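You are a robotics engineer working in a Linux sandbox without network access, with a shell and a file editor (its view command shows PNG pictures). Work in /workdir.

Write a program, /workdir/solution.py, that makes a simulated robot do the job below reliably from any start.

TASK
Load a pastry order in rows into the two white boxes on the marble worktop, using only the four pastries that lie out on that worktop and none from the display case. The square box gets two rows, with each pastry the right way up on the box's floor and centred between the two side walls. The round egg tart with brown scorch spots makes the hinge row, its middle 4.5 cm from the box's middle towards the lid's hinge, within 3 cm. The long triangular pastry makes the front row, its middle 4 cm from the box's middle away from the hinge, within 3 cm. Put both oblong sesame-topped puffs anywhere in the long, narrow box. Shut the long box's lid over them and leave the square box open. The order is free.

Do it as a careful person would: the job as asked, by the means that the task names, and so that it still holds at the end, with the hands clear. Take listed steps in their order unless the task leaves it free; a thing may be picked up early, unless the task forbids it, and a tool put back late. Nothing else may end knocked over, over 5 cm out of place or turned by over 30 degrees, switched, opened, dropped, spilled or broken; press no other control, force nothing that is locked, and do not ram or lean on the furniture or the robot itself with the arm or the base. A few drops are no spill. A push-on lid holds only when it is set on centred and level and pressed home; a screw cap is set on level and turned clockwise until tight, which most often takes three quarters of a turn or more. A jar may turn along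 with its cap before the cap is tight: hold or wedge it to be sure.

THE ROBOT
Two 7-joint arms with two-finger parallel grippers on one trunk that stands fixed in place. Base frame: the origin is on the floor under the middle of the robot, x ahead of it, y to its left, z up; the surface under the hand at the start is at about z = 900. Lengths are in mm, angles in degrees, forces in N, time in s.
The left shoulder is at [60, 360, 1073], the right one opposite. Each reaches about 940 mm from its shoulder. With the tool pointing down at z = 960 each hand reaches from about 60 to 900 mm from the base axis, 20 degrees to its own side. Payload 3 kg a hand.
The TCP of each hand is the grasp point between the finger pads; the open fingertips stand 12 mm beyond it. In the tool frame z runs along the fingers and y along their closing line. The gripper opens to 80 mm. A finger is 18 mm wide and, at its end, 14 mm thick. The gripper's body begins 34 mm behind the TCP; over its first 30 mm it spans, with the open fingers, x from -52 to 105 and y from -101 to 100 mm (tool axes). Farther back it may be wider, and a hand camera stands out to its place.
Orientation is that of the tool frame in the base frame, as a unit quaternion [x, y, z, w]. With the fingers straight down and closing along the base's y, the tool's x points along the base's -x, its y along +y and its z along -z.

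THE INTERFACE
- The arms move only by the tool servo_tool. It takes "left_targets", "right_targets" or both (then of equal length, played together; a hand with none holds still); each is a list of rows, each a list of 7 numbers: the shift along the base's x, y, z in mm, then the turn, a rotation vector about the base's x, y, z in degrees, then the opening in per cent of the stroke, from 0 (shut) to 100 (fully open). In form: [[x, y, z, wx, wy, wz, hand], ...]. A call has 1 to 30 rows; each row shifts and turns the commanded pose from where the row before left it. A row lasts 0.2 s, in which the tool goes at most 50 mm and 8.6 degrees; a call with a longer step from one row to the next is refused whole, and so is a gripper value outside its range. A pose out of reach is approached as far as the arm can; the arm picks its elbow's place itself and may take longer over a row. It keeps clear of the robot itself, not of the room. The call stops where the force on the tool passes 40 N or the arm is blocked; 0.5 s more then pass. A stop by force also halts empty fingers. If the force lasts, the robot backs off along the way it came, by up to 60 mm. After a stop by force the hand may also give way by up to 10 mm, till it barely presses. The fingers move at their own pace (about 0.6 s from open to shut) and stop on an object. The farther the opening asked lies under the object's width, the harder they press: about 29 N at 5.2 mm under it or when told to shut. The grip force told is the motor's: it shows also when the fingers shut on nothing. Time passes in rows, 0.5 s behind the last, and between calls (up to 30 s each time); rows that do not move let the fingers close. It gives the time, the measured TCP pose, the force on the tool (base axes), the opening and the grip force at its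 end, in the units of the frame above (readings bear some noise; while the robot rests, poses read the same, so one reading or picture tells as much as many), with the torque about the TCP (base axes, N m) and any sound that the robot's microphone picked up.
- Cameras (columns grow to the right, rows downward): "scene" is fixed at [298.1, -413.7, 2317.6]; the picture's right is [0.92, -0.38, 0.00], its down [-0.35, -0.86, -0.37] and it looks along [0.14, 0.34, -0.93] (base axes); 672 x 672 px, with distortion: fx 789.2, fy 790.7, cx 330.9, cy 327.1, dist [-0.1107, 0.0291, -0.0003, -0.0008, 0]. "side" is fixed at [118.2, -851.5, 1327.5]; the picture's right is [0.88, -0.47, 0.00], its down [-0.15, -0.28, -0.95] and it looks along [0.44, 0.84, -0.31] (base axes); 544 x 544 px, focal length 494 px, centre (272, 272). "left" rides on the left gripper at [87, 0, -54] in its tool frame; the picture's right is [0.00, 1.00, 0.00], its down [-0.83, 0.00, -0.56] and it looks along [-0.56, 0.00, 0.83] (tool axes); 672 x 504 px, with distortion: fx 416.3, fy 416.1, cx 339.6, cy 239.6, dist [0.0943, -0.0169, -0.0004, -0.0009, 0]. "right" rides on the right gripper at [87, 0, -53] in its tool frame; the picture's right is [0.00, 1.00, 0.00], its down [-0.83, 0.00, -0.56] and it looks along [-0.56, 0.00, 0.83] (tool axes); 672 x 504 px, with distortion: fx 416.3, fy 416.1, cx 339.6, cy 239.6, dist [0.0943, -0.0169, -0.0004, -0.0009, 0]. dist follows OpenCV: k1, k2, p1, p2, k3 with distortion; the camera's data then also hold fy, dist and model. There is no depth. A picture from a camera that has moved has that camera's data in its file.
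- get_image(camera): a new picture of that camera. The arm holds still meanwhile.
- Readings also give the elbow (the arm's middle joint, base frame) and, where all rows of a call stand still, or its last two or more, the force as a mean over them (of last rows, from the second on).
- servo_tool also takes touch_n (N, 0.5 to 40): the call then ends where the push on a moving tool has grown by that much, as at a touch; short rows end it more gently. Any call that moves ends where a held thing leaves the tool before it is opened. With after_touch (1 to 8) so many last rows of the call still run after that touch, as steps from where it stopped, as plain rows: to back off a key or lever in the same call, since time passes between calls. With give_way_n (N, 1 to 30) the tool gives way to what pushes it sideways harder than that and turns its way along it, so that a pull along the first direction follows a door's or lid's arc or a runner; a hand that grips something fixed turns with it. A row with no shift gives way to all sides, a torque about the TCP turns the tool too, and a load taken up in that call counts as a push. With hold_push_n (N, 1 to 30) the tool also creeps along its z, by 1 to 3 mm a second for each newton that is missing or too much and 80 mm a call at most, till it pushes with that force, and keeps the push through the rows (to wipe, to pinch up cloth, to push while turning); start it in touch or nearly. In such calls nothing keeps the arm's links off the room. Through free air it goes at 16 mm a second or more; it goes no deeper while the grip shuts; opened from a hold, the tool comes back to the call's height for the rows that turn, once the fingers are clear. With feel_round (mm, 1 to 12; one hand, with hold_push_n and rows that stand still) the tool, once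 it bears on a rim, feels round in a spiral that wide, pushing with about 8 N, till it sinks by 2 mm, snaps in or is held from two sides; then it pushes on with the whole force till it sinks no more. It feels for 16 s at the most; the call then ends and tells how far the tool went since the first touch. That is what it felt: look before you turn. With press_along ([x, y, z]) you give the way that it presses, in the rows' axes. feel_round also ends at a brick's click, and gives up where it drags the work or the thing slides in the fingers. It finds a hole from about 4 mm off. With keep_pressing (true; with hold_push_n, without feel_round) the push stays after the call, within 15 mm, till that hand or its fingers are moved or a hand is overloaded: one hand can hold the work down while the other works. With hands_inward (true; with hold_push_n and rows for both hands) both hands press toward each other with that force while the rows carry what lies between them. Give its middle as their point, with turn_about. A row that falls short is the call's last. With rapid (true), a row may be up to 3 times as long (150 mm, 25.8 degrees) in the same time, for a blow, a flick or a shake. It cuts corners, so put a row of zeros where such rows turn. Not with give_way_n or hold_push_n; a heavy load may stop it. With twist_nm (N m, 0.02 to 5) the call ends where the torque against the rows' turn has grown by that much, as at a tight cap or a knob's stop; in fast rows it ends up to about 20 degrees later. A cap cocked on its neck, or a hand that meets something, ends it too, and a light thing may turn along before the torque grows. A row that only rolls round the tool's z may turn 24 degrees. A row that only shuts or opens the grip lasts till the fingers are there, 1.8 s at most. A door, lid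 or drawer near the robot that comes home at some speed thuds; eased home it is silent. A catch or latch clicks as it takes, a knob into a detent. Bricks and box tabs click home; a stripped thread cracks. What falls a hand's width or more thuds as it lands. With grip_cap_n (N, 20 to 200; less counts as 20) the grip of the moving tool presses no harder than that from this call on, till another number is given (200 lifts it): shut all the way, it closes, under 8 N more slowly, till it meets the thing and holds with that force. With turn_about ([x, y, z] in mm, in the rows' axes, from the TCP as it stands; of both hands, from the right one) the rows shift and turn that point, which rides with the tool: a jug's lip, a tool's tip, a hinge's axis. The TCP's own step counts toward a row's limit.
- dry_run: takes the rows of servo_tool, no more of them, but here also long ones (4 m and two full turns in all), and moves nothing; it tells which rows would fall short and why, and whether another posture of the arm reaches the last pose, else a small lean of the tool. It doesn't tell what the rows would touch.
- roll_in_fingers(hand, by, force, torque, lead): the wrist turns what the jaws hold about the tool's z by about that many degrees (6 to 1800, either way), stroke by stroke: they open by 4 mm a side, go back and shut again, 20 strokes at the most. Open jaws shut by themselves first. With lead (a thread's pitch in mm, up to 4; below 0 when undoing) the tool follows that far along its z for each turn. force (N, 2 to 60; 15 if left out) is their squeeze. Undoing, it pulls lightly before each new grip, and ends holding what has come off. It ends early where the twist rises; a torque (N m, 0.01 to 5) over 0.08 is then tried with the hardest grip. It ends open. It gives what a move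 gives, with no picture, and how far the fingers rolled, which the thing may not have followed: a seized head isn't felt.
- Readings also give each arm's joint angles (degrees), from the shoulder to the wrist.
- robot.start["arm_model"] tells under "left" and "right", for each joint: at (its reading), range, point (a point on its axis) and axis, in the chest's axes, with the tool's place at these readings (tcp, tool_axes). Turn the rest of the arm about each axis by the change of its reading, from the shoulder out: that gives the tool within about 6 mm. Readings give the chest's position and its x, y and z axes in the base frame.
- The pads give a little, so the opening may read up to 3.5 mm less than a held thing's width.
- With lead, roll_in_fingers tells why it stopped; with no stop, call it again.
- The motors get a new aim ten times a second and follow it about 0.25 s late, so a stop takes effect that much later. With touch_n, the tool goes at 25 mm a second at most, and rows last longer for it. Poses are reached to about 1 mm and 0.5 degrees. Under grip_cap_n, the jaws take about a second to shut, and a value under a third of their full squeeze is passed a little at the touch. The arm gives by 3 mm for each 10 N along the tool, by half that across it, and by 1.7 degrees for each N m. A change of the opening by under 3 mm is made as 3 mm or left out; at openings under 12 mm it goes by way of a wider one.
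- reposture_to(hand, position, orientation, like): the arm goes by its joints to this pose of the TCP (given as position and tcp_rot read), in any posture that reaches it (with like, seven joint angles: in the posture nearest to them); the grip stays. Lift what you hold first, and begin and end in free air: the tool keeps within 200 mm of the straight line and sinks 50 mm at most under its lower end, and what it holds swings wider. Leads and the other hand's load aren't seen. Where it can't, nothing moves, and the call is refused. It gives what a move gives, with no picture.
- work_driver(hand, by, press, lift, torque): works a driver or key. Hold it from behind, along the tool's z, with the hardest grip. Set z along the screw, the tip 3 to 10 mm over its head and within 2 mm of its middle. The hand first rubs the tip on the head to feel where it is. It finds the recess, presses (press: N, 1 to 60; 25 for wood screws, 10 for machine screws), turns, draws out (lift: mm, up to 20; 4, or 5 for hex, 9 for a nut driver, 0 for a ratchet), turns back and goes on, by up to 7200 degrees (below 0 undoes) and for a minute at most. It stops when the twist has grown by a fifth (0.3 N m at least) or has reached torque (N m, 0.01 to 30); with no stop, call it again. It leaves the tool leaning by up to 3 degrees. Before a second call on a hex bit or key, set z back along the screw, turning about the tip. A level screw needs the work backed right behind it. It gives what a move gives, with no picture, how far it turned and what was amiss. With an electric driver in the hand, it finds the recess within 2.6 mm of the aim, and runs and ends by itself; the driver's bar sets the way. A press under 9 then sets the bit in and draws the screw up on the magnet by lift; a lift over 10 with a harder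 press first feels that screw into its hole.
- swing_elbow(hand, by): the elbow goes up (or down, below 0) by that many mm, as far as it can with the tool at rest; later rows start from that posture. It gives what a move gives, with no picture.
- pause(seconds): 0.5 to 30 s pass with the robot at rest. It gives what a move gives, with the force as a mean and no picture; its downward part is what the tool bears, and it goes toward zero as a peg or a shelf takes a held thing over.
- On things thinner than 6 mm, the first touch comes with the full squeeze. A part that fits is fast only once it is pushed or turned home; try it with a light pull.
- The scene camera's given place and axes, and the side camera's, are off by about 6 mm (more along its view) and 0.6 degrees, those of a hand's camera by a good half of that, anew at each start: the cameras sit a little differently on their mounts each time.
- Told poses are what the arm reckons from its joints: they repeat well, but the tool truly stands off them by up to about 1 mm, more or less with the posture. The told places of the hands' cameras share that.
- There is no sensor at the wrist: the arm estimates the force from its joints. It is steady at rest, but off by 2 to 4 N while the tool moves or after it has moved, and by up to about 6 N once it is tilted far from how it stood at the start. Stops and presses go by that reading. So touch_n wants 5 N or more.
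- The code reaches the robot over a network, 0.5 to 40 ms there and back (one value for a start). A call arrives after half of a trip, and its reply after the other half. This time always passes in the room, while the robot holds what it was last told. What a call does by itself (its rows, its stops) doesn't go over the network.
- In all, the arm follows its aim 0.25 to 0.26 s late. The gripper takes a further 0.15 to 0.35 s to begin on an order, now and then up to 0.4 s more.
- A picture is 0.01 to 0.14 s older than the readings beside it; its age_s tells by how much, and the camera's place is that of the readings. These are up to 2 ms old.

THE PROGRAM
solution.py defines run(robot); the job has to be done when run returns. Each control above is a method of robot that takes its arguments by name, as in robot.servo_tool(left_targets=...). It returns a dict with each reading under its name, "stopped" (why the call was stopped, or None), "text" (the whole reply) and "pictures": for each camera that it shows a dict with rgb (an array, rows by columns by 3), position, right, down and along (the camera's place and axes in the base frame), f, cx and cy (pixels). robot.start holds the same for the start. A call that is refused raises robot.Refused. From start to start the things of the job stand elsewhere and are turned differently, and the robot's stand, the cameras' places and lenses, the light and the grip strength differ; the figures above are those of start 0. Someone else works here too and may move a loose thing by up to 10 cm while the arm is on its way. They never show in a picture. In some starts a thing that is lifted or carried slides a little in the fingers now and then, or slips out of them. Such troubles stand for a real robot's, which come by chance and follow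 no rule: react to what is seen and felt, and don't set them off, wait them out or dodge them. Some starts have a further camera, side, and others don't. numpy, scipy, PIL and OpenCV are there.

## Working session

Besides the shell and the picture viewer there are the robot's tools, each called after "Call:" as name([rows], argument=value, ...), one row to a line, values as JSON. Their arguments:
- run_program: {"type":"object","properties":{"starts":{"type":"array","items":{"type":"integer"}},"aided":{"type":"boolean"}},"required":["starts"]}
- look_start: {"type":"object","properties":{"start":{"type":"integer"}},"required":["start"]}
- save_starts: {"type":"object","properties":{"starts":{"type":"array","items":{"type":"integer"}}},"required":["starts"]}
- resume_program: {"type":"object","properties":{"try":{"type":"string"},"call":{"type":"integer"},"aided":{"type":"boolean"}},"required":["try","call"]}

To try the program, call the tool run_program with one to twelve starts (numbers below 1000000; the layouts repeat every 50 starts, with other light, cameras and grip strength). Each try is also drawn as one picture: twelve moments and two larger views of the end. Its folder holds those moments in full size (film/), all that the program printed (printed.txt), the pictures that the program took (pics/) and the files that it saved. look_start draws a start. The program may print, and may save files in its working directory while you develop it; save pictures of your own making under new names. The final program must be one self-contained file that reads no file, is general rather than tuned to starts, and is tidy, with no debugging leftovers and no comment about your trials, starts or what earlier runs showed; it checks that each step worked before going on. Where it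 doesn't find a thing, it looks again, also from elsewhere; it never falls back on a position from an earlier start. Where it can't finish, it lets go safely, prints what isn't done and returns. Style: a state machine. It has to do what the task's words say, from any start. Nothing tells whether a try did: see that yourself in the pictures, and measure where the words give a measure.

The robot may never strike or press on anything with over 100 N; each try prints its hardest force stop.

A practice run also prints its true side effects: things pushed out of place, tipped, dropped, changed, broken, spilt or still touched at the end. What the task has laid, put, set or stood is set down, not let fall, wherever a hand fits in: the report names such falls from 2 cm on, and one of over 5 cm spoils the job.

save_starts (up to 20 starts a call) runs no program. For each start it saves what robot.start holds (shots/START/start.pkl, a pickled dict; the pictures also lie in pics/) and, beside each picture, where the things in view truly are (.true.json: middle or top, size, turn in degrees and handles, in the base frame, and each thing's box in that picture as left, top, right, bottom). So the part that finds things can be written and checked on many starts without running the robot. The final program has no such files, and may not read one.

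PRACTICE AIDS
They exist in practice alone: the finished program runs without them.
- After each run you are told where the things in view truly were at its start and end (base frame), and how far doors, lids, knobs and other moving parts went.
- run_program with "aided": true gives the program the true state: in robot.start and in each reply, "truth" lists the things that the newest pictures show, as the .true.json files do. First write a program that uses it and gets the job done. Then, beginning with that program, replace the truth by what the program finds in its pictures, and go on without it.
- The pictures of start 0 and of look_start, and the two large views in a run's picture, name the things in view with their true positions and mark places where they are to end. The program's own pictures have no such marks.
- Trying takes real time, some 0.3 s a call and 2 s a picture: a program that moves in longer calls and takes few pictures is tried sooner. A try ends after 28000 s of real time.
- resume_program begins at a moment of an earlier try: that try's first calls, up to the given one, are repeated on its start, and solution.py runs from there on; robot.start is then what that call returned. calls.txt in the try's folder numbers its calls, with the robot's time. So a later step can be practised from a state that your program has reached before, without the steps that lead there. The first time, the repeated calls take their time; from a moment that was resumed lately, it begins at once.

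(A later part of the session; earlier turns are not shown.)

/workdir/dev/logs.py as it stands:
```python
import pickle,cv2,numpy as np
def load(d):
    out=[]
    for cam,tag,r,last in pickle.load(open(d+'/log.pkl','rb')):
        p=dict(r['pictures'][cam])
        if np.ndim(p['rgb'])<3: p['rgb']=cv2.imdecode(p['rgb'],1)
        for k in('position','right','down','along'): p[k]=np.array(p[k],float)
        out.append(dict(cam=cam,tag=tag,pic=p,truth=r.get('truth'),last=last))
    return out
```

```bash
cd /workdir && wc -l src/*.py && cat src/a_base.py src/b_view.py src/c_box.py
```

```text
   77 src/a_base.py
  141 src/b_view.py
  115 src/c_box.py
  112 src/d_pastry.py
  168 src/e_arm.py
  134 src/f_plan.py
  747 total
"""Load a pastry order into two boxes and shut the long one.

Lengths are in mm, angles in degrees, forces in N; places are in the robot's base frame.
"""
import itertools
import math
from dataclasses import dataclass
from functools import cached_property

import cv2
import numpy as np
from scipy.spatial.transform import Rotation

HANDS = ("left", "right")
TABLE = 900.0
UP = np.array([0.0, 0.0, 1.0])


# ---------------------------------------------------------------- geometry

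def heading(yaw):
    return np.array([math.cos(math.radians(yaw)), math.sin(math.radians(yaw)), 0.0])


def bearing(vector):
    return math.degrees(math.atan2(vector[1], vector[0]))


def wrap(angle, period=360.0):
    return (angle + period / 2) % period - period / 2


def norm(vectors):
    return np.linalg.norm(vectors, axis=-1)


def spin(axis, angles):
    """Rotation matrices about a unit axis, one for each angle."""
    x, y, z = axis
    k = np.array([[0, -z, y], [z, 0, -x], [-y, x, 0]], float)
    a = np.radians(angles)[..., None, None]
    return np.eye(3) + np.sin(a) * k + (1 - np.cos(a)) * (k @ k)


def placed(points, places):
    """Points of a thing that stands on the worktop, for each of its places (x, y, yaw)."""
    places = np.asarray(places, float)
    origin = places[..., None, :3] * [1, 1, 0] + TABLE * UP
    return points @ spin(UP, -places[..., 2]) + origin


def dotted(corners, spacing):
    """Evenly spaced points along a polyline, and its direction at each of them."""
    points, directions = [], []
    corners = np.asarray(corners, float)
    for a, b in zip(corners, corners[1:]):
        count = max(1, round(norm(b - a) / spacing))
        points += [a + (b - a) * (i + 0.5) / count for i in range(count)]
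        directions += [(b - a) / norm(b - a)] * count
    return np.array(points), np.array(directions)


def climb(score, start, steps, levels):
    """Local maximum of a score that rates many parameter rows at once, by ever finer steps."""
    best, steps = np.array(start, float), np.array(steps, float)
    moves = np.array(list(itertools.product((0, -1, 1), repeat=len(best))))
    for _ in range(levels):
        for _ in range(12):
            values = score(best + moves * steps)
            winner = int(values.argmax())
            best = best + moves[winner] * steps
            if winner == 0:
                break
        steps /= 2
    return best, float(values[winner])


# ---------------------------------------------------------------- pictures

# Outline of one dark finger pad as the hand's camera sees it (tool frame, jaws fully open).
PAD = np.array([(9, -49.8, 8.7), (9, -39.0, 8.3), (0, -39.5, 9.4), (-4, -39.4, 8.2),
                (-9, -40.7, 5.3), (-6, -39.5, -1.8), (-9, -40.8, -6.5), (-9, -49.3, -6.7),
                (9, -49.0, -7.0), (9, -50.1, -6.7), (9, -49.8, 8.7)])


def sample(image, pixels):
    """Bilinear readings of an image; zero outside it."""
    flat = pixels.reshape(-1, 2)
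    grid = np.zeros((-(-len(flat) // 512) * 512, 2), np.float32)
    grid[:len(flat)] = flat
    values = cv2.remap(image, grid.reshape(-1, 512, 2), None, cv2.INTER_LINEAR)
    return values.reshape(len(grid), -1)[:len(flat)].reshape(pixels.shape[:-1] + image.shape[2:])


def disc(radius):
    return cv2.getStructuringElement(cv2.MORPH_ELLIPSE, (2 * radius + 1,) * 2)


def outlines(mask):
    return cv2.findContours(mask, cv2.RETR_EXTERNAL, cv2.CHAIN_APPROX_NONE)[0]


class View:
    """A picture from a hand's camera, with the pose and opening that the hand had."""

    def __init__(self, picture, tcp, axes, gap, mount):
        self.rgb = picture["rgb"]
        self.tcp, self.axes, self.gap, self.mount = tcp, axes, gap, mount
        self.told = np.array(picture["position"], float)
        self.frame = np.array([picture["right"], picture["down"], picture["along"]], float)
        self.focal = np.array([picture["f"], picture.get("fy", picture["f"])], float)
        self.centre = np.array([picture["cx"], picture["cy"]], float)
        self.dist = np.array(picture.get("dist", [0] * 5), float)
        self.shade = np.log(self.rgb.astype(np.float32).mean(2) + 12)
        self.slopes = {}

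    @property
    def eye(self):
        return self.told + self.axes @ self.mount

    def pixel(self, points):
        x, y, depth = np.moveaxis((points - self.eye) @ self.frame.T, -1, 0)
        depth = np.maximum(depth, 1e-3)
        x, y = x / depth, y / depth
        k1, k2, p1, p2, k3 = self.dist
        r = np.minimum(x * x + y * y, 2.0)
        gain = 1 + r * (k1 + r * (k2 + r * k3)) + np.clip(2 * (p1 * y + p2 * x), -0.1, 0.1)
        return np.stack([x * gain + p2 * r, y * gain + p1 * r], -1) * self.focal + self.centre

    def ground(self, pixels, z):
        """Where the pixels' rays meet the level z."""
        flat = (np.asarray(pixels, float).reshape(-1, 1, 2) - self.centre) / self.focal
        rays = cv2.undistortPoints(flat, np.eye(3), self.dist)[:, 0] @ self.frame[:2] + self.frame[2]
        return self.eye + rays * ((z - self.eye[2]) / np.minimum(rays[:, 2], -1e-3))[:, None]

    @cached_property
    def free(self):
        """Mask of the pixels that show the room: neither a finger nor the picture's border."""
        free = np.zeros(self.shade.shape, np.uint8)
        free[3:-3, 3:-3] = 1
        for side, slab in itertools.product((-1, 1), (((-1, 16, 11), (-1, 16, -9)), ((3, 16, -6), (16, 28, -26)))):
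            corners = [(x, side * (self.gap / 2 + y), z) for *ys, z in slab for y in ys for x in (-11, 11)]
            outline = self.pixel(np.array(corners) @ self.axes.T + self.tcp)
            cv2.fillConvexPoly(free, cv2.convexHull(outline.astype(np.int32)), 0)
        return free

    @cached_property
    def tint(self):
        """Log red, green and blue, each relative to the grey of the worktop."""
        log = np.log(cv2.GaussianBlur(self.rgb.astype(np.float32), (0, 0), 0.8) + 12)
        grey = (np.ptp(log, axis=2) < 0.45) & (self.free > 0)
        return np.moveaxis(log - (np.median(log[grey], axis=0) if grey.any() else np.median(log)), -1, 0)

    @cached_property
    def red(self):
        red, green, blue = self.tint
        return ((red - green > 0.45) & (green - blue < 0.22 * (red - blue))).astype(np.uint8)

    @cached_property
    def dark(self):
        """Mask of the larger dark or brown things."""
        red, green, blue = self.tint
        mask = (((green < -1.0) | (red - blue > 0.45)) & (self.baked == 0)).astype(np.uint8)
        return cv2.morphologyEx(cv2.morphologyEx(mask, cv2.MORPH_OPEN, disc(3)), cv2.MORPH_CLOSE, disc(20))

    @cached_property
    def pale(self):
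        """Mask of where white card may be: well away from all that is dark or red."""
        return 1 - cv2.dilate(self.dark | self.red, disc(4))

    @cached_property
    def baked(self):
        """Mask of pastry: golden patches, grown into their paler and browner rims."""
        red, green, blue = self.tint
        warm = (red - blue > 0.33) & (self.red == 0) & self.free
        mask = (green - blue > 0.7) & (green > -1.0) & warm
        mask = cv2.morphologyEx(cv2.morphologyEx(mask, cv2.MORPH_CLOSE, disc(3)), cv2.MORPH_OPEN, disc(3))
        for _ in range(int(np.clip(7000 / max(self.eye[2] - TABLE, 1), 12, 70))):
            mask |= cv2.dilate(mask, disc(1)) & warm
        mask = cv2.morphologyEx(mask, cv2.MORPH_CLOSE, disc(2))
        return cv2.drawContours(mask, outlines(mask), -1, 1, -1)

    def shows(self, mask, points):
        return sample(mask, np.round(self.pixel(points))) > 0

    def slope(self, blur):
        """Gradient of the log brightness, scaled so that a step reads as its height."""
        if blur not in self.slopes:
            soft = cv2.GaussianBlur(self.shade, (0, 0), blur)
            self.slopes[blur] = np.dstack(np.gradient(soft)[::-1]) * np.float32(2.5 * math.hypot(blur, 1))
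        return self.slopes[blur]

    def edge(self, points, directions, blur):
        """The points' pixels, and the step in brightness across and along their lines."""
        pixels = self.pixel(points)
        way = self.pixel(points + directions * 0.2) - pixels
        way /= norm(way)[..., None] + 1e-9
        slope = sample(self.slope(blur), pixels)
        return pixels, slope[..., 0] * way[..., 1] - slope[..., 1] * way[..., 0], (slope * way).sum(-1)


def calibrate(views):
    """How far the camera sits off its told place, from where the finger pads appear."""
    def score(shifts, blur):
        total = 0
        for view in views:
            points, ways = dotted(PAD + [0, 40 - view.gap / 2, 0], blur)
            points = np.vstack([points, points * [1, -1, 1]]) - shifts[:, None] + view.mount
            ways = np.vstack([ways, ways * [-1, 1, -1]])
            _, across, _ = view.edge(points @ view.axes.T + view.tcp, ways @ view.axes.T, blur)
            total = total + np.tanh(across / 1.2).mean(1) / len(views)
        return total

    grid = np.array(list(itertools.product(np.arange(-14, 14.1, 2), repeat=3)))
    start, _ = climb(lambda s: score(s, 4.0), grid[score(grid, 4.0).argmax()], [1] * 3, 2)
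    return climb(lambda s: score(s, 1.0), start, [0.5] * 3, 4)


# ---------------------------------------------------------------- boxes

class Box:
    """A card box with a hinged lid. In its own frame x runs along the hinge and y towards it."""

    def __init__(self, name, length, depth, height, lid):
        self.name, self.lid = name, lid
        self.half_length, self.half_depth, self.height = length / 2, depth / 2, height
        self.hinge = np.array([0, depth / 2, height + 1.0])
        self.place = None

    def at(self, x, y, z=0.0):
        return placed(np.array([[x, y, z]], float), self.place)[0]

    def local(self, points, place=None):
        x, y, yaw = self.place if place is None else place
        return (points - np.array([x, y, TABLE])) @ spin(UP, yaw)

    def panels(self, lid):
        """The four walls, the lid and its tuck flap, each as a corner and two sides."""
        x, y = np.array([self.half_length, 0, 0]), np.array([0, self.half_depth, 0])
        feet = [-x - y, x - y, x + y, y - x, -x - y]
        walls = [(a, b - a, UP * self.height) for a, b in zip(feet, feet[1:])]
        out, inward = np.array([[0, -1, 0], [0, 0, -1]]) @ spin((1, 0, 0), lid)
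        wide, narrow, depth = x + [4, 0, 0], x - [5, 0, 0], 2 * self.half_depth
        return walls + [(self.hinge - wide, 2 * wide, out * (depth + 4.5)),
                        (self.hinge - narrow + out * (depth - 3), 2 * narrow, inward * 20)]

    def hides(self, points, eye, place=None, lid=None):
        """Which of the points the box hides from the eye."""
        points, eye = self.local(points, place), self.local(eye, place)
        rays, hidden = eye - points, np.zeros(len(points), bool)
        for corner, a, b in self.panels(self.lid if lid is None else lid):
            normal = np.cross(a, b)
            t = (corner - points) @ normal / (rays @ normal + 1e-9)
            hit = points + rays * t[:, None] - corner
            inside = (abs(hit @ a / (a @ a) - 0.5) < 0.5) & (abs(hit @ b / (b @ b) - 0.5) < 0.5)
            hidden |= inside & (t * norm(rays) > 3) & (t < 1)
        return hidden

    def wire(self, lid, spacing):
        """Points on the box's edges, their directions, and how surely each shows in a picture."""
        lines = []
        for i, (o, a, b) in enumerate(self.panels(lid)):
            lines += [([o, o + b, o + a + b, o + a], 1.0)] if i > 3 else [([o + b, o + a + b], 1.0), ([o + a, o, o + b], 0.3)]
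        parts = [(*dotted(line, spacing), weight) for line, weight in lines]
        return (np.vstack([p for p, _, _ in parts]), np.vstack([d for _, d, _ in parts]),
                np.concatenate([[w] * len(p) for p, _, w in parts]))

    def rater(self, views, place, lid, blur, others=()):
        """A function that tells, from 0 to 1, how well places near this one match the views."""
        points, ways, weights = self.wire(lid, 5 + 2 * blur)
        world = placed(points, place)
        masks, count = [], 0.04 * len(views) * weights.sum()
        for view in views:
            seen = view.shows(view.free, world) & ~view.shows(view.baked, world)
            for hidden in [self.hides(world, view.eye, place, lid)] + [o.hides(world, view.eye) for o in others]:
                seen &= ~hidden
            count += weights[seen].sum()
            masks.append(seen & view.shows(view.pale, world))

        def rate(places):
            total = np.zeros(len(places))
            for view, seen in zip(views, masks):
                if seen.any():
                    _, across, along = view.edge(placed(points[seen], places), ways[seen] @ spin(UP, -places[:, 2]), blur)
                    total += edge_worth(across, along) @ weights[seen]
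            return total / count
        return rate

    def fit(self, views, place, others=(), blurs=(4.0, 2.0, 0.8)):
        """The best matching place near the given one, and its rating."""
        for blur in blurs:
            place, rating = climb(self.rater(views, place, self.lid, blur, others), place,
                                  np.array([0.8, 0.8, 0.4]) * blur, 3)
        return place, rating

    def search(self, views, low, high, others=(), pitch=3.0):
        """The best matching place between two corners of the worktop, and its rating."""
        xs, ys = np.arange(low[0], high[0], pitch), np.arange(low[1], high[1], pitch)
        rim = np.dstack([*np.meshgrid(xs, ys), np.full((len(ys), len(xs)), TABLE + self.height)])
        slopes = [np.array(view.edge(rim, heading(0), 1.5)[1:], np.float32) for view in views]
        crosses = [np.array(view.edge(rim, heading(90), 1.5)[1:], np.float32) for view in views]
        seen = [view.shows(view.free & view.pale, rim) for view in views]
        count = np.sum([view.shows(view.free, rim) for view in views], axis=0, dtype=np.float32) + 0.7

        def lines(yaw, half_length, half_apart):
            cos, sin, _ = heading(yaw).astype(np.float32)
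            worth = sum(edge_worth(*(a * cos + b * sin)) * s for a, b, s in zip(slopes, crosses, seen)) / count
            size = math.ceil(math.hypot(half_length, half_apart) / pitch) + 2
            u, v = np.moveaxis((np.dstack(np.meshgrid(*[np.arange(-size, size + 1)] * 2)) * pitch) @ [[cos, -sin], [sin, cos]], -1, 0)
            kernel = np.float32((abs(u) < half_length) * np.exp(-((abs(v) - half_apart) / 3.5) ** 2))
            return [cv2.filter2D(worth, -1, kernel * half / kernel.sum()) for half in (v > 0, v < 0)]

        peaks = []
        for yaw in range(0, 180, 4):
            sides = lines(yaw, self.half_length, self.half_depth) + lines(yaw + 90, self.half_depth, self.half_length)
            match = np.sqrt(np.maximum(sides, 0)).sum(0)
            rows, columns = np.nonzero((match == cv2.dilate(match, np.ones((9, 9)))) & (match > 0.6 * match.max()))
            peaks += [(match[r, c], xs[c], ys[r], yaw) for r, c in zip(rows, columns)]
        starts = []
        for _, *place in sorted(peaks, reverse=True)[:300]:
            if len(starts) < 10 and all(math.dist(place[:2], s[:2]) > 12 or abs(wrap(place[2] - s[2], 180)) > 9 for s in starts):
                starts.append(place)
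        fits = [self.fit(views, np.add(s, [0, 0, turn]), others, (2.0, 0.8)) for s in starts for turn in (0, 180)]
        self.fits = fits
        return max(fits, key=lambda fit: fit[1], default=(None, 0.0))


def edge_worth(across, along):
    """From 0 to 1: how much a change in brightness looks like an edge along the expected line."""
    step = np.maximum(abs(across) - 1.5 * abs(along) - 0.01, 0)
    return step / (step + 0.08)
```

```bash
cd /workdir && cat src/d_pastry.py src/e_arm.py
```

```text
# ---------------------------------------------------------------- pastries

class Shape:
    """A kind of pastry: a rounded polygon from above, drawn in by some mm at each height."""

    SPAN, SCALE = 130, 3

    def __init__(self, name, corners, rounding, profile, symmetry):
        self.name, self.symmetry = name, symmetry
        self.levels, self.insets = np.array(profile, float).T
        core = np.zeros((2 * self.SPAN * self.SCALE,) * 2, np.uint8)
        cv2.fillPoly(core, [np.round(np.add(corners, self.SPAN) * self.SCALE).astype(np.int32)], 1)
        inside, outside = (cv2.distanceTransform(m, cv2.DIST_L2, cv2.DIST_MASK_PRECISE) for m in (core, 1 - core))
        self.nearness = self.SPAN + rounding + (np.maximum(inside - 1, 0) - outside) / self.SCALE
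        rim = outlines((self.nearness > self.SPAN).astype(np.uint8))[0]
        self.outline = rim[::3 * self.SCALE, 0] / self.SCALE - self.SPAN
        self.girth = norm(self.outline - np.roll(self.outline, 1, axis=0)).sum()
        self.size = np.array([*np.ptp(self.outline, axis=0), self.levels[-1]])
        self.skin = np.vstack([np.c_[ring, np.full(len(ring), z)] for z, inset in profile for ring in
                               [outlines((self.nearness > self.SPAN + inset).astype(np.uint8))[0][::7 * self.SCALE, 0]
                                / self.SCALE - self.SPAN]])

    def beyond(self, points):
        """How far points (x, y) in the pastry's frame lie outside its outline."""
        return self.SPAN - sample(self.nearness, (points + self.SPAN) * self.SCALE)

    def misses(self, eye, rays, origins, axes):
        """By how much each ray passes the pastry, for each of its poses; below 0 it goes through."""
        eyes, rays = (eye - origins)[:, None] @ axes, rays @ axes
        reach = (self.levels - eyes[..., 2:]) / np.minimum(rays[..., 2:], -1e-3)
        points = eyes[..., None, :2] + rays[..., None, :2] * reach[..., None]
        return (self.beyond(points) + self.insets).min(-1)


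SESAME = Shape("sesame puff", [(-28, -7), (28, -7), (28, 7), (-28, 7)], 16.5,
               [(3, 4), (9, 1), (15, 0), (21, 0.5), (26, 2), (30, 4.5), (34, 8.5), (38, 16)], 180)
TART = Shape("egg tart", [(0, 0)], 35.5, [(3, 12), (18, 4), (22, 1), (26, 0), (29, 1.5), (31, 4)], 15)
TRIANGLE = Shape("triangular pastry", [(-71, -31), (0, -33), (72, -31), (12, 18), (-1, 32), (-5, 32), (-16, 18)], 5.5,
                 [(3, 3), (8, 0.5), (13, 0), (18, 1.5), (23, 5), (28, 10), (32, 16), (36, 26)], 360)


class Silhouette:
    """The outline of a golden patch in a view, as rays, less the parts where something covers it."""

    def __init__(self, view, contour, boxes, level=TABLE + 18):
        pixels = contour[::max(1, len(contour) // 90), 0].astype(float)
        spots = view.ground(pixels, level)
        lengths = norm(np.roll(spots, 2, axis=0) - np.roll(spots, -2, axis=0)) / 4
        clear = np.ones(len(pixels), bool)
        for step in ((4, 0), (-4, 0), (0, 4), (0, -4)):
            clear &= sample(view.free, pixels + step) > 0
            for box in boxes:
                clear &= ~box.hides(view.ground(pixels + step, level), view.eye)
        self.eye, self.spots, self.lengths = view.eye, spots, lengths[clear]
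        self.rays = spots[clear] - view.eye
        self.blur = 1.3 + 1.5 * norm(spots.mean(0) - view.eye) / view.focal[0]
        self.area = cv2.contourArea(spots[:, :2].astype(np.float32))

    def rate(self, shape, origins, axes, slack=1.0):
        """For each pose, the share of the shape's outline that this one follows."""
        miss = shape.misses(self.eye, self.rays, origins, axes) / (self.blur * slack)
        worth = 1.5 * np.exp(-miss ** 2 / 2) - np.where(miss > 3, 0.15, 0.5)
        return worth @ self.lengths / shape.girth

    def fit(self, shape, near=None, within=np.inf):
        """The place (x, y, yaw) on the worktop at which the shape matches best, and its rating."""
        def rate(places, slack):
            return self.rate(shape, places * [1, 1, 0] + TABLE * UP, spin(UP, places[:, 2]), slack)

        low, high = self.spots.min(0), self.spots.max(0)
        seeds = np.array(list(itertools.product(np.arange(low[0], high[0], 9), np.arange(low[1], high[1], 9),
                                                range(0, shape.symmetry, 15))))
        if near is not None:
            seeds = seeds[norm(seeds[:, :2] - near[:2]) < within]
        if len(seeds) == 0 or len(self.rays) < 10:
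            return None, 0.0
        place, _ = climb(lambda p: rate(p, 2), seeds[rate(seeds, 3).argmax()], [3, 3, 5], 2)
        return climb(lambda p: rate(p, 1), place, [1, 1, 1.5], 4)


def silhouettes(view, boxes):
    found = [Silhouette(view, contour, boxes) for contour in outlines(view.baked) if len(contour) > 40]
    return [s for s in found if 700 < s.area < 25000 and np.ptp(s.spots, axis=0).max() < 320]


class Pastry:
    def __init__(self, shape, place):
        self.shape, self.place = shape, place

    @property
    def skin(self):
        return placed(self.shape.skin, self.place)


def find_pastries(views, boxes, wanted):
    """The wanted pastries that the views agree on; views agree only on what lies on the worktop."""
    sightings = [(shape, *s.fit(shape)) for view in views for s in silhouettes(view, boxes) for shape in set(wanted)]
    sightings = [s for s in sightings if s[2] > 0.3]
    rated = []
    for shape, place, rating in sightings:
        same = [r for s, p, r in sightings if s is shape and math.dist(p[:2], place[:2]) < 15]
        if rating > (0.5 if len(same) > 1 else 0.7):
            rated.append((rating + sum(r ** 3 for r in same), shape, place))
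    found, wanted = [], list(wanted)
    for _, shape, place in sorted(rated, key=lambda r: -r[0]):
        if shape in wanted and all(norm(p.skin[:, :2] - place[:2]).min() > 15
                                   and math.dist(p.place[:2], place[:2]) > 35 for p in found):
            wanted.remove(shape)
            found.append(Pastry(shape, place))
    return found


# ---------------------------------------------------------------- arms

# A pose is (x, y, z, yaw, pitch, roll). With the last three at 0 the fingers point down and the
# camera is on the robot's side; yaw is not wrapped, so it also tells which way the wrist is wound.
OPEN = 80.0
CAMERA, GAZE = np.array([87.0, 0.0, -54.0]), np.array([-0.56, 0.0, 0.83])
# Blocks as (x0, x1, y0, y1, z0, z1) in the tool frame, mirrored in y; the fingers' y counts from the pad.
FINGER_BLOCKS = np.array([(-9, 9, 0, 15, -7, 11), (-10, 10, 4, 21, -16, -6), (-10, 10, 10, 26, -36, -15)], float)
HAND_BLOCKS = np.array([(-17, 17, -102, 102, -60, -34), (-23, 23, -102, 102, -108, -55), (-52, 0, -17, 17, -84, -44),
                        (-30, 30, -93, 93, -152, -108), (-44, 44, -30, 30, -160, -108)], float)
HAND_RODS = (((93, 0, -63), (92, 0, -63), 20), ((20, 0, -96), (85, 0, -68), 8), ((0, 0, -140), (0, 0, -260), 46))


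def tool_axes(poses):
    poses = np.asarray(poses, float)
    return spin(UP, poses[..., 3]) @ np.diag([-1.0, 1, -1]) @ spin((0, 1, 0), poses[..., 4]) @ spin((1, 0, 0), poses[..., 5])


def shifted(pose, shift):
    return pose + np.r_[shift, 0, 0, 0]


def between(poses, step, turn):
    """The poses, with more put in so that none is more than a step or a turn from the next."""
    dense = [poses[0]]
    for a, b in zip(poses, poses[1:]):
        count = max(1, math.ceil(max(norm((b - a)[:3]) / step, abs(b - a)[3:].sum() / turn)))
        dense += list(np.linspace(a, b, count + 1)[1:])
    return np.array(dense)


def rod_distance(points, a, b):
    offset, rod = points - a, b - a
    share = np.clip((offset * rod).sum(-1) / (rod * rod).sum(-1), 0, 1)
    return norm(offset - share[..., None] * rod)


class Arm:
    """One arm: its kinematics and bulk, its moves and its camera."""

    def __init__(self, robot, hand):
        self.robot, self.hand, self.side = robot, hand, 1 if hand == "left" else -1
        model, chest = robot.start["arm_model"][hand], np.array(robot.start["chest axes"])
        origin = np.array(robot.start["chest position"])
        self.rest, self.limits = np.array(model["at"]), np.array(model["range"])
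        self.pivots, self.axles = np.array(model["point"]) @ chest + origin, np.array(model["axis"]) @ chest
        self.axles /= norm(self.axles)[:, None]
        self.rest_tcp = np.array(model["tcp"]) @ chest + origin
        self.rest_axes = Rotation.from_matrix((np.array(model["tool_axes"]) @ chest).T).as_matrix()
        self.shoulder = self.pivots[0]
        self.mount = np.zeros(3)
        self.note(robot.start)
        self.aim, self.asked = self.pose, min(self.gap, OPEN)

    def wound(self, pose):
        """The pose with its yaw taken into the range that the wrist can turn through."""
        pose = np.array(pose, float)
        middle = bearing(pose[:3] - self.shoulder) + self.side * self.limits[6].mean()
        pose[3] = middle + wrap(pose[3] - middle)
        return pose

    def chain(self, joints):
        turn, shift = np.tile(np.eye(3), (len(joints), 1, 1)), np.zeros((len(joints), 3))
        pivots, axles = [], []
        for j, (pivot, axle) in enumerate(zip(self.pivots, self.axles)):
            pivots.append(turn @ pivot + shift)
            axles.append(turn @ axle)
            turn = turn @ spin(axle, joints[:, j] - self.rest[j])
            shift = pivots[-1] - turn @ pivot
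        return turn @ self.rest_tcp + shift, turn @ self.rest_axes, np.stack(pivots, 1), np.stack(axles, 1)

    def solve(self, poses):
        """Joint angles with the elbow up for each pose, and whether they reach it with room to spare."""
        out = poses[:, :3] - self.shoulder
        azimuth, goal = np.degrees(np.arctan2(out[:, 1], out[:, 0])), tool_axes(poses)
        joints = np.tile([0.0, 20, 0, 95, 0, 100, 0], (len(poses), 1))
        joints[:, 0], joints[:, 6] = -self.side * azimuth, self.side * (poses[:, 3] - azimuth)
        for _ in range(14):
            tcp, axes, pivots, axles = self.chain(joints)
            error = np.hstack([(poses[:, :3] - tcp) / 300, np.cross(axes, goal, axis=1).sum(2) / 2])
            effect = np.dstack([np.cross(axles, tcp[:, None] - pivots) / 300, axles])
            effect[:, 2] = 0
            step = (effect @ np.linalg.solve(effect.transpose(0, 2, 1) @ effect + 1e-3 * np.eye(6), error[..., None]))[..., 0]
            joints += np.degrees(step / np.maximum(1, abs(step).max(1, keepdims=True) / 0.5))
        spare = np.minimum(joints - self.limits[:, 0], self.limits[:, 1] - joints).min(1)
        return joints, (norm(error) < 0.003) & (spare > 4) & (joints[:, 3] > 40)

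    def clearance(self, poses, gap, obstacles, load=None):
        """Least distance of the hand, wrist, forearm and load from the obstacle points, for each pose."""
        joints, reached = self.solve(poses)
        _, axes, pivots, axles = self.chain(joints)
        blocks = np.vstack([FINGER_BLOCKS + np.array([0, 0, 1, 1, 0, 0]) * gap / 2, HAND_BLOCKS]).astype(np.float32)
        corners = np.array([(x, side * y, z) for block in blocks for side in (-1, 1)
                            for x, y, z in itertools.product(*block.reshape(3, 2))])
        room = np.full(len(poses), -99.0)
        for i in np.flatnonzero(reached):
            tcp, up = poses[i, :3], axes[i, 2]
            points = obstacles - tcp
            points = (points[(points[:, 2] > -60) & (norm(points[:, :2]) < 150 + np.maximum(points[:, 2], 0))] @ axes[i]).astype(np.float32)
            least = tcp[2] - TABLE + min((corners @ up).min() + 2, np.dot(HAND_RODS[0][0], up) - HAND_RODS[0][2])
            if len(points):
                x, y, z = points[:, :1], abs(points[:, 1:2]), points[:, 2:]
                over = [np.maximum(blocks[:, 2 * k] - v, v - blocks[:, 2 * k + 1]) for k, v in enumerate((x, y, z))]
                deepest = np.maximum.reduce(over).min()
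                least = min(least, deepest if deepest < 0 else np.sqrt(sum(np.maximum(o, 0) ** 2 for o in over).min()))
                wrist, back = (pivots[i, 5] - tcp) @ axes[i], axles[i, 4] @ axes[i]
                back = back * np.sign(axles[i, 4] @ (pivots[i, 3] - pivots[i, 5]))
                aside = np.cross(wrist, UP) / norm(wrist[:2])
                rods = HAND_RODS + (() if points[:, 2].min() > -110 else (
                    (wrist * UP, wrist, 50), (wrist, wrist + 80 * aside, 55),
                    (wrist + 88 * aside, wrist + 80 * aside + 150 * back, 42),
                    (wrist + 45 * aside + 180 * back, wrist + 300 * back, 62)))
                for a, b, radius in rods:
                    least = min(least, rod_distance(points, np.float32(a), np.float32(b)).min() - radius)
                if load is not None:
                    least = min(least, load.distance(points))
            room[i] = min(least, 30)
        return room

    def note(self, reply):
        self.gap, self.squeeze = reply[self.hand + "_finger_gap"], reply[self.hand + "_grasp_force"]
        self.tcp = np.array(reply[self.hand + "_position"], float)
        self.axes = Rotation.from_quat(reply[self.hand + "_tcp_rot"]).as_matrix()
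        yaw, pitch, roll = Rotation.from_matrix(self.axes @ np.diag([-1.0, 1, -1])).as_euler("ZYX", degrees=True)
        about = bearing(self.tcp - self.shoulder) + self.side * reply[self.hand + "_joint angles"][6]
        self.pose = np.r_[self.tcp, about + wrap(yaw - about), pitch, -roll]

    def servo(self, rows, **options):
        rows = [[*map(float, row), float(self.asked / OPEN * 100)] for row in rows]
        reply = self.robot.servo_tool(**{self.hand + "_targets": rows}, **options)
        self.note(reply)
        return reply["stopped"]

    def follow(self, goal, speed, touch=None):
        """Go straight to a pose. Gives the reason if the robot stopped on the way."""
        poses = between([self.aim, goal], speed * 0.2, min(8.0, speed / 15))
        axes = Rotation.from_matrix(tool_axes(poses))
        rows = np.hstack([np.diff(poses[:, :3], axis=0), (axes[1:] * axes[:-1].inv()).as_rotvec(degrees=True)])
        for i in range(0, len(rows), 30):
            stopped = self.servo(rows[i:i + 30], **({"touch_n": touch} if touch else {}))
            if stopped:
                break
        off = self.pose - goal
        self.aim = self.pose if stopped or norm(off[:3]) > 2 or norm(off[3:]) > 1.5 else goal
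        return stopped

    def swing(self, goal):
        """Go to a pose in free air by the joints, which also puts the elbow back up."""
        self.note(self.robot.reposture_to(
            hand=self.hand, position=goal[:3].tolist(), like=self.solve(goal[None])[0][0].tolist(),
            orientation=Rotation.from_matrix(tool_axes(goal)).as_quat().tolist()))
        self.wait(0.6)
        self.aim = self.pose

    def jaws(self, gap, settle=0.0):
        self.asked = min(gap, OPEN)
        self.servo([np.zeros(6)])
        if settle:
            self.wait(settle)

    def wait(self, seconds):
        self.note(self.robot.pause(seconds=seconds))

    def look(self):
        picture = self.robot.get_image(camera=self.hand)["pictures"][self.hand]
        return View(picture, self.tcp, self.axes, self.gap, self.mount)
```

```bash
cd /workdir && cat src/f_plan.py; cat dev/env.py; cat /tmp/e.py
```

```text
# ---------------------------------------------------------------- planning

class Load:
    """A pastry in the hand, with its pose in the tool frame."""

    def __init__(self, shape, place, pose):
        axes = tool_axes(pose)
        self.shape = shape
        self.origin, self.axes = (np.r_[place[:2], TABLE] - pose[:3]) @ axes, axes.T @ spin(UP, place[2])

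    def distance(self, points):
        points = (points - self.origin) @ self.axes
        half = self.shape.size[2] / 2
        return np.maximum(self.shape.beyond(points[:, :2]), abs(points[:, 2] - half) - half).min()


@dataclass(frozen=True)
class Grip:
    """Where the jaws take a pastry, in its frame, and their openings for it."""
    x: float
    y: float
    turn: float
    wide: float
    holding: float
    release: float
    heights: tuple
    lifts: bool = True

    def pose(self, place, turn, hold):
        z, pitch, roll = hold
        return np.r_[placed(np.array([[self.x, self.y, z]]), place)[0], place[2] + self.turn + turn, pitch, roll]


GRIPS = {SESAME: Grip(0, 0, 0, 60, 43, 52, (19, 22, 25)),
         TART: Grip(0, 0, 0, 80, 67.5, 77, (21, 24, 27, 30)),
         TRIANGLE: Grip(-2, 0, 0, 80, 67.5, 77, (19, 22))}
CORNER_GRIPS = (Grip(-56, -26, 20, 50, 20, 44, (14, 17), False), Grip(56, -26, -20, 50, 20, 44, (14, 17), False))
PITCHES = (0, -5, -9, -13, -18, -25, -33, -42, 8, 16, 25, 33, 42)
ROLLS = (0, -5, 5, -10, 10)


def hover(pose):
    """Where the hand waits and looks before it goes down to a pose."""
    return shifted(pose, 28 * UP - 35 * tool_axes(pose)[:, 2])


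def tightness(room):
    return np.where(room < 0.5, np.inf, np.maximum(9 - room, 0) ** 2 / 8)


class Worktop:
    """What is known to be where, and the ways for a hand to move among it."""

    def __init__(self):
        self.square, self.long = Box("square box", 180, 180, 50, 115), Box("long box", 190, 100, 52, 98)
        self.boxes = (self.square, self.long)
        self.pastries = []
        self.clutter = np.zeros((0, 3))

    def obstacles(self, without=None, lidless=None):
        parts = [self.clutter] + [p.skin for p in self.pastries if p is not without]
        for box in self.boxes:
            for corner, a, b in box.panels(box.lid)[:4 if box is lidless else 6]:
                rim = dotted([corner, corner + b, corner + a + b, corner + a], 6)[0]
                face = dotted([corner, corner + a], 12)[0][:, None] + dotted([0 * b, b], 12)[0]
                parts.append(placed(np.vstack([rim, corner + b, corner + a + b, *face]), box.place))
        return np.vstack(parts)

    def spots(self, spacing, margin):
        """Places that surely have worktop under them: those between the things that stand on it."""
        feet = [p.skin[:, :2] for p in self.pastries]
        feet += [placed(np.array([corner for corner, _, _ in box.panels(0)[:4]]), box.place)[:, :2] for box in self.boxes]
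        hull = cv2.convexHull(np.vstack(feet).astype(np.float32))
        low, high = hull[:, 0].min(0).astype(float), hull[:, 0].max(0).astype(float)
        grid = itertools.product(np.arange(low[0], high[0], spacing), np.arange(low[1], high[1], spacing))
        return np.array([spot for spot in grid if cv2.pointPolygonTest(hull, spot, True) > margin])

    def targets(self, pastry):
        """Places in its box at which the pastry may be set down, each with a cost."""
        if pastry.shape is SESAME:
            box, options = self.long, [(side * x, 0, 90, abs(x - 37) / 4) for side in (-1, 1) for x in (37, 40, 33)]
        elif pastry.shape is TART:
            box, options = self.square, [(x, y, 90, abs(x) / 4 + (45 - y) / 3) for x in (0, -12, 12) for y in (45, 40, 34)]
        else:
            box, options = self.square, [(0, -21, turn, 0) for turn in (0, 180)]
        return [(np.r_[box.at(x, y)[:2], box.place[2] + turn], cost) for x, y, turn, cost in options]

    def best_pose(self, arm, shape, grip, hold, places, obstacles, gap, setting=False):
        """The cheapest way to stand over any of the places with this hold, as (cost, pose, place)."""
        turns = range(0, 360, 15 if shape is TART else 180)
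        options = [(cost, arm.wound(grip.pose(place, turn, hold)), place) for place, cost in places for turn in turns]
        room = arm.clearance(np.array([pose for _, pose, _ in options]), gap, obstacles)
        winding = [abs(pose[3] - bearing(pose[:3] - arm.shoulder) + 45 * arm.side) / 160 for _, pose, _ in options]
        extra = np.array([cost for cost, _, _ in options]) + np.array(winding) ** 4 + (30 - room) / 40
        best = (np.inf, None, None)
        for i in np.argsort(tightness(room) + extra):
            if tightness(room[i]) + extra[i] >= best[0]:
                break
            _, pose, place = options[i]
            way = [pose, shifted(pose, 65 * UP)] if setting else [pose, shifted(pose, 28 * UP), hover(pose)]
            cost = tightness(arm.clearance(between(way, 14, 10), gap, obstacles).min()) + extra[i]
            best = min(best, (float(cost), pose, place), key=lambda option: option[0])
        return best

    def plan(self, arms, pastry, grip, start, targets):
        """The cheapest arm, hold and poses to bring the pastry from the start to one of the targets."""
        obstacles, best, limit = self.obstacles(pastry), None, np.inf
        holds = [(abs(pitch) / 6 + abs(roll) / 2 + (z - grip.heights[0]) / 3, (z, pitch, roll))
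                 for z in grip.heights for pitch in PITCHES for roll in ROLLS]
        for (cost, hold), arm in itertools.product(sorted(holds), arms):
            if cost >= limit:
                break
            if max(math.dist(place[:2], arm.shoulder[:2]) for place in (start, targets[0][0])) > 880:
                continue
            put_cost, put, place = self.best_pose(arm, pastry.shape, grip, hold, targets, obstacles, grip.release, grip.lifts)
            if cost + put_cost < limit:
                pick_cost, pick, _ = self.best_pose(arm, pastry.shape, grip, hold, [(start, 0)], obstacles, grip.wide)
                if cost + put_cost + pick_cost < limit:
                    limit = cost + put_cost + pick_cost
                    best = Transfer(arm, pastry, grip, pick, put, place, limit)
        return best


@dataclass
class Transfer:
    arm: Arm
    pastry: Pastry
    grip: Grip
    pick: np.ndarray
    put: np.ndarray
    target: np.ndarray
    cost: float


import sys,glob,time;sys.path.insert(0,'/workdir/dev')
for f in sorted(glob.glob('/workdir/src/*.py')): exec(compile(open(f).read(),f,'exec'))
from logs import load;from layouts import start,truth;from mont import mont
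np.set_printoptions(precision=2,suppress=True,linewidth=170)
cv2.setNumThreads(1)
def mkview(l,mount):
    h=l['cam'];la=l['last']
    v=View(l['pic'],np.array(la[h+'_position']),Rotation.from_quat(la[h+'_tcp_rot']).as_matrix(),la[h+'_finger_gap'],mount);v.tag=l['tag'];v.hand=h;v.truth=l['truth'];return v
def views(d,cal=True):
    M={h:np.zeros(3) for h in HANDS}
    V=[mkview(l,M[l['cam']]) for l in load(d) if l['cam'] in HANDS]
    for h in HANDS:
        W=[v for v in V if v.hand==h and v.gap>78][:3]
        if W and cal: M[h][:]=calibrate(W)[0]
    return V
def tplace(s,name): return [np.array(t['centre'][:2]+[t['yaw']]) for t in truth(s) if t['name']==name]
DIRS={int(d.split('start')[1]):d for d in sorted(glob.glob('/workdir/data/01[23]*'))}
def show(v,gamma=0.8): return np.ascontiguousarray((255*(v.rgb[:,:,::-1]/255)**gamma).astype(np.uint8))
NAMES={SESAME:'sesame pork puff',TART:'portuguese egg tart',TRIANGLE:'curry puff'}
class Fake:
    def __init__(s,n): s.start=start(n)
def world(s):
    w=Worktop();w.square.place=tplace(s,'four-tart box')[0];w.long.place=tplace(s,'long puff box')[0]
    w.pastries=[Pastry(k,p) for k,n in NAMES.items() for p in tplace(s,n)]
    for p in tplace(s,'tongs'): w.clutter=placed(np.array([(x,y,z) for x in range(-135,136,10) for y in(-22,0,22) for z in(15,30)],float),p)
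    r=Fake(s);return w,[Arm(r,h) for h in HANDS]
exec(open('dev/env.py').read())
for s in map(int,sys.argv[1:]):
    w,arms=world(s);o=[];t0=time.time()
    for p in sorted(w.pastries,key=lambda p:[SESAME,TRIANGLE,TART].index(p.shape)):
        t=w.plan(arms,p,GRIPS[p.shape],p.place,w.targets(p))
        if t is None: o.append(p.shape.name[:3]+' NONE');p.place=w.targets(p)[0][0]
        else:
            ob=w.obstacles(p);r=[t.arm.clearance(q[None],g,ob)[0] for q,g in((t.pick,t.grip.wide),(t.put,t.grip.release))]
            o.append(f"{p.shape.name[:3]} {t.arm.hand[0]} z{t.pick[2]-900:.0f} p{t.pick[4]:.0f} r{t.pick[5]:.0f} c{t.cost:.0f} ({r[0]:.0f},{r[1]:.0f})");p.place=t.target
        if p.shape is TRIANGLE: p.place=np.r_[w.square.at(0,-40)[:2],p.place[2]]
    print(s,' | '.join(o),round(time.time()-t0),flush=True)
```

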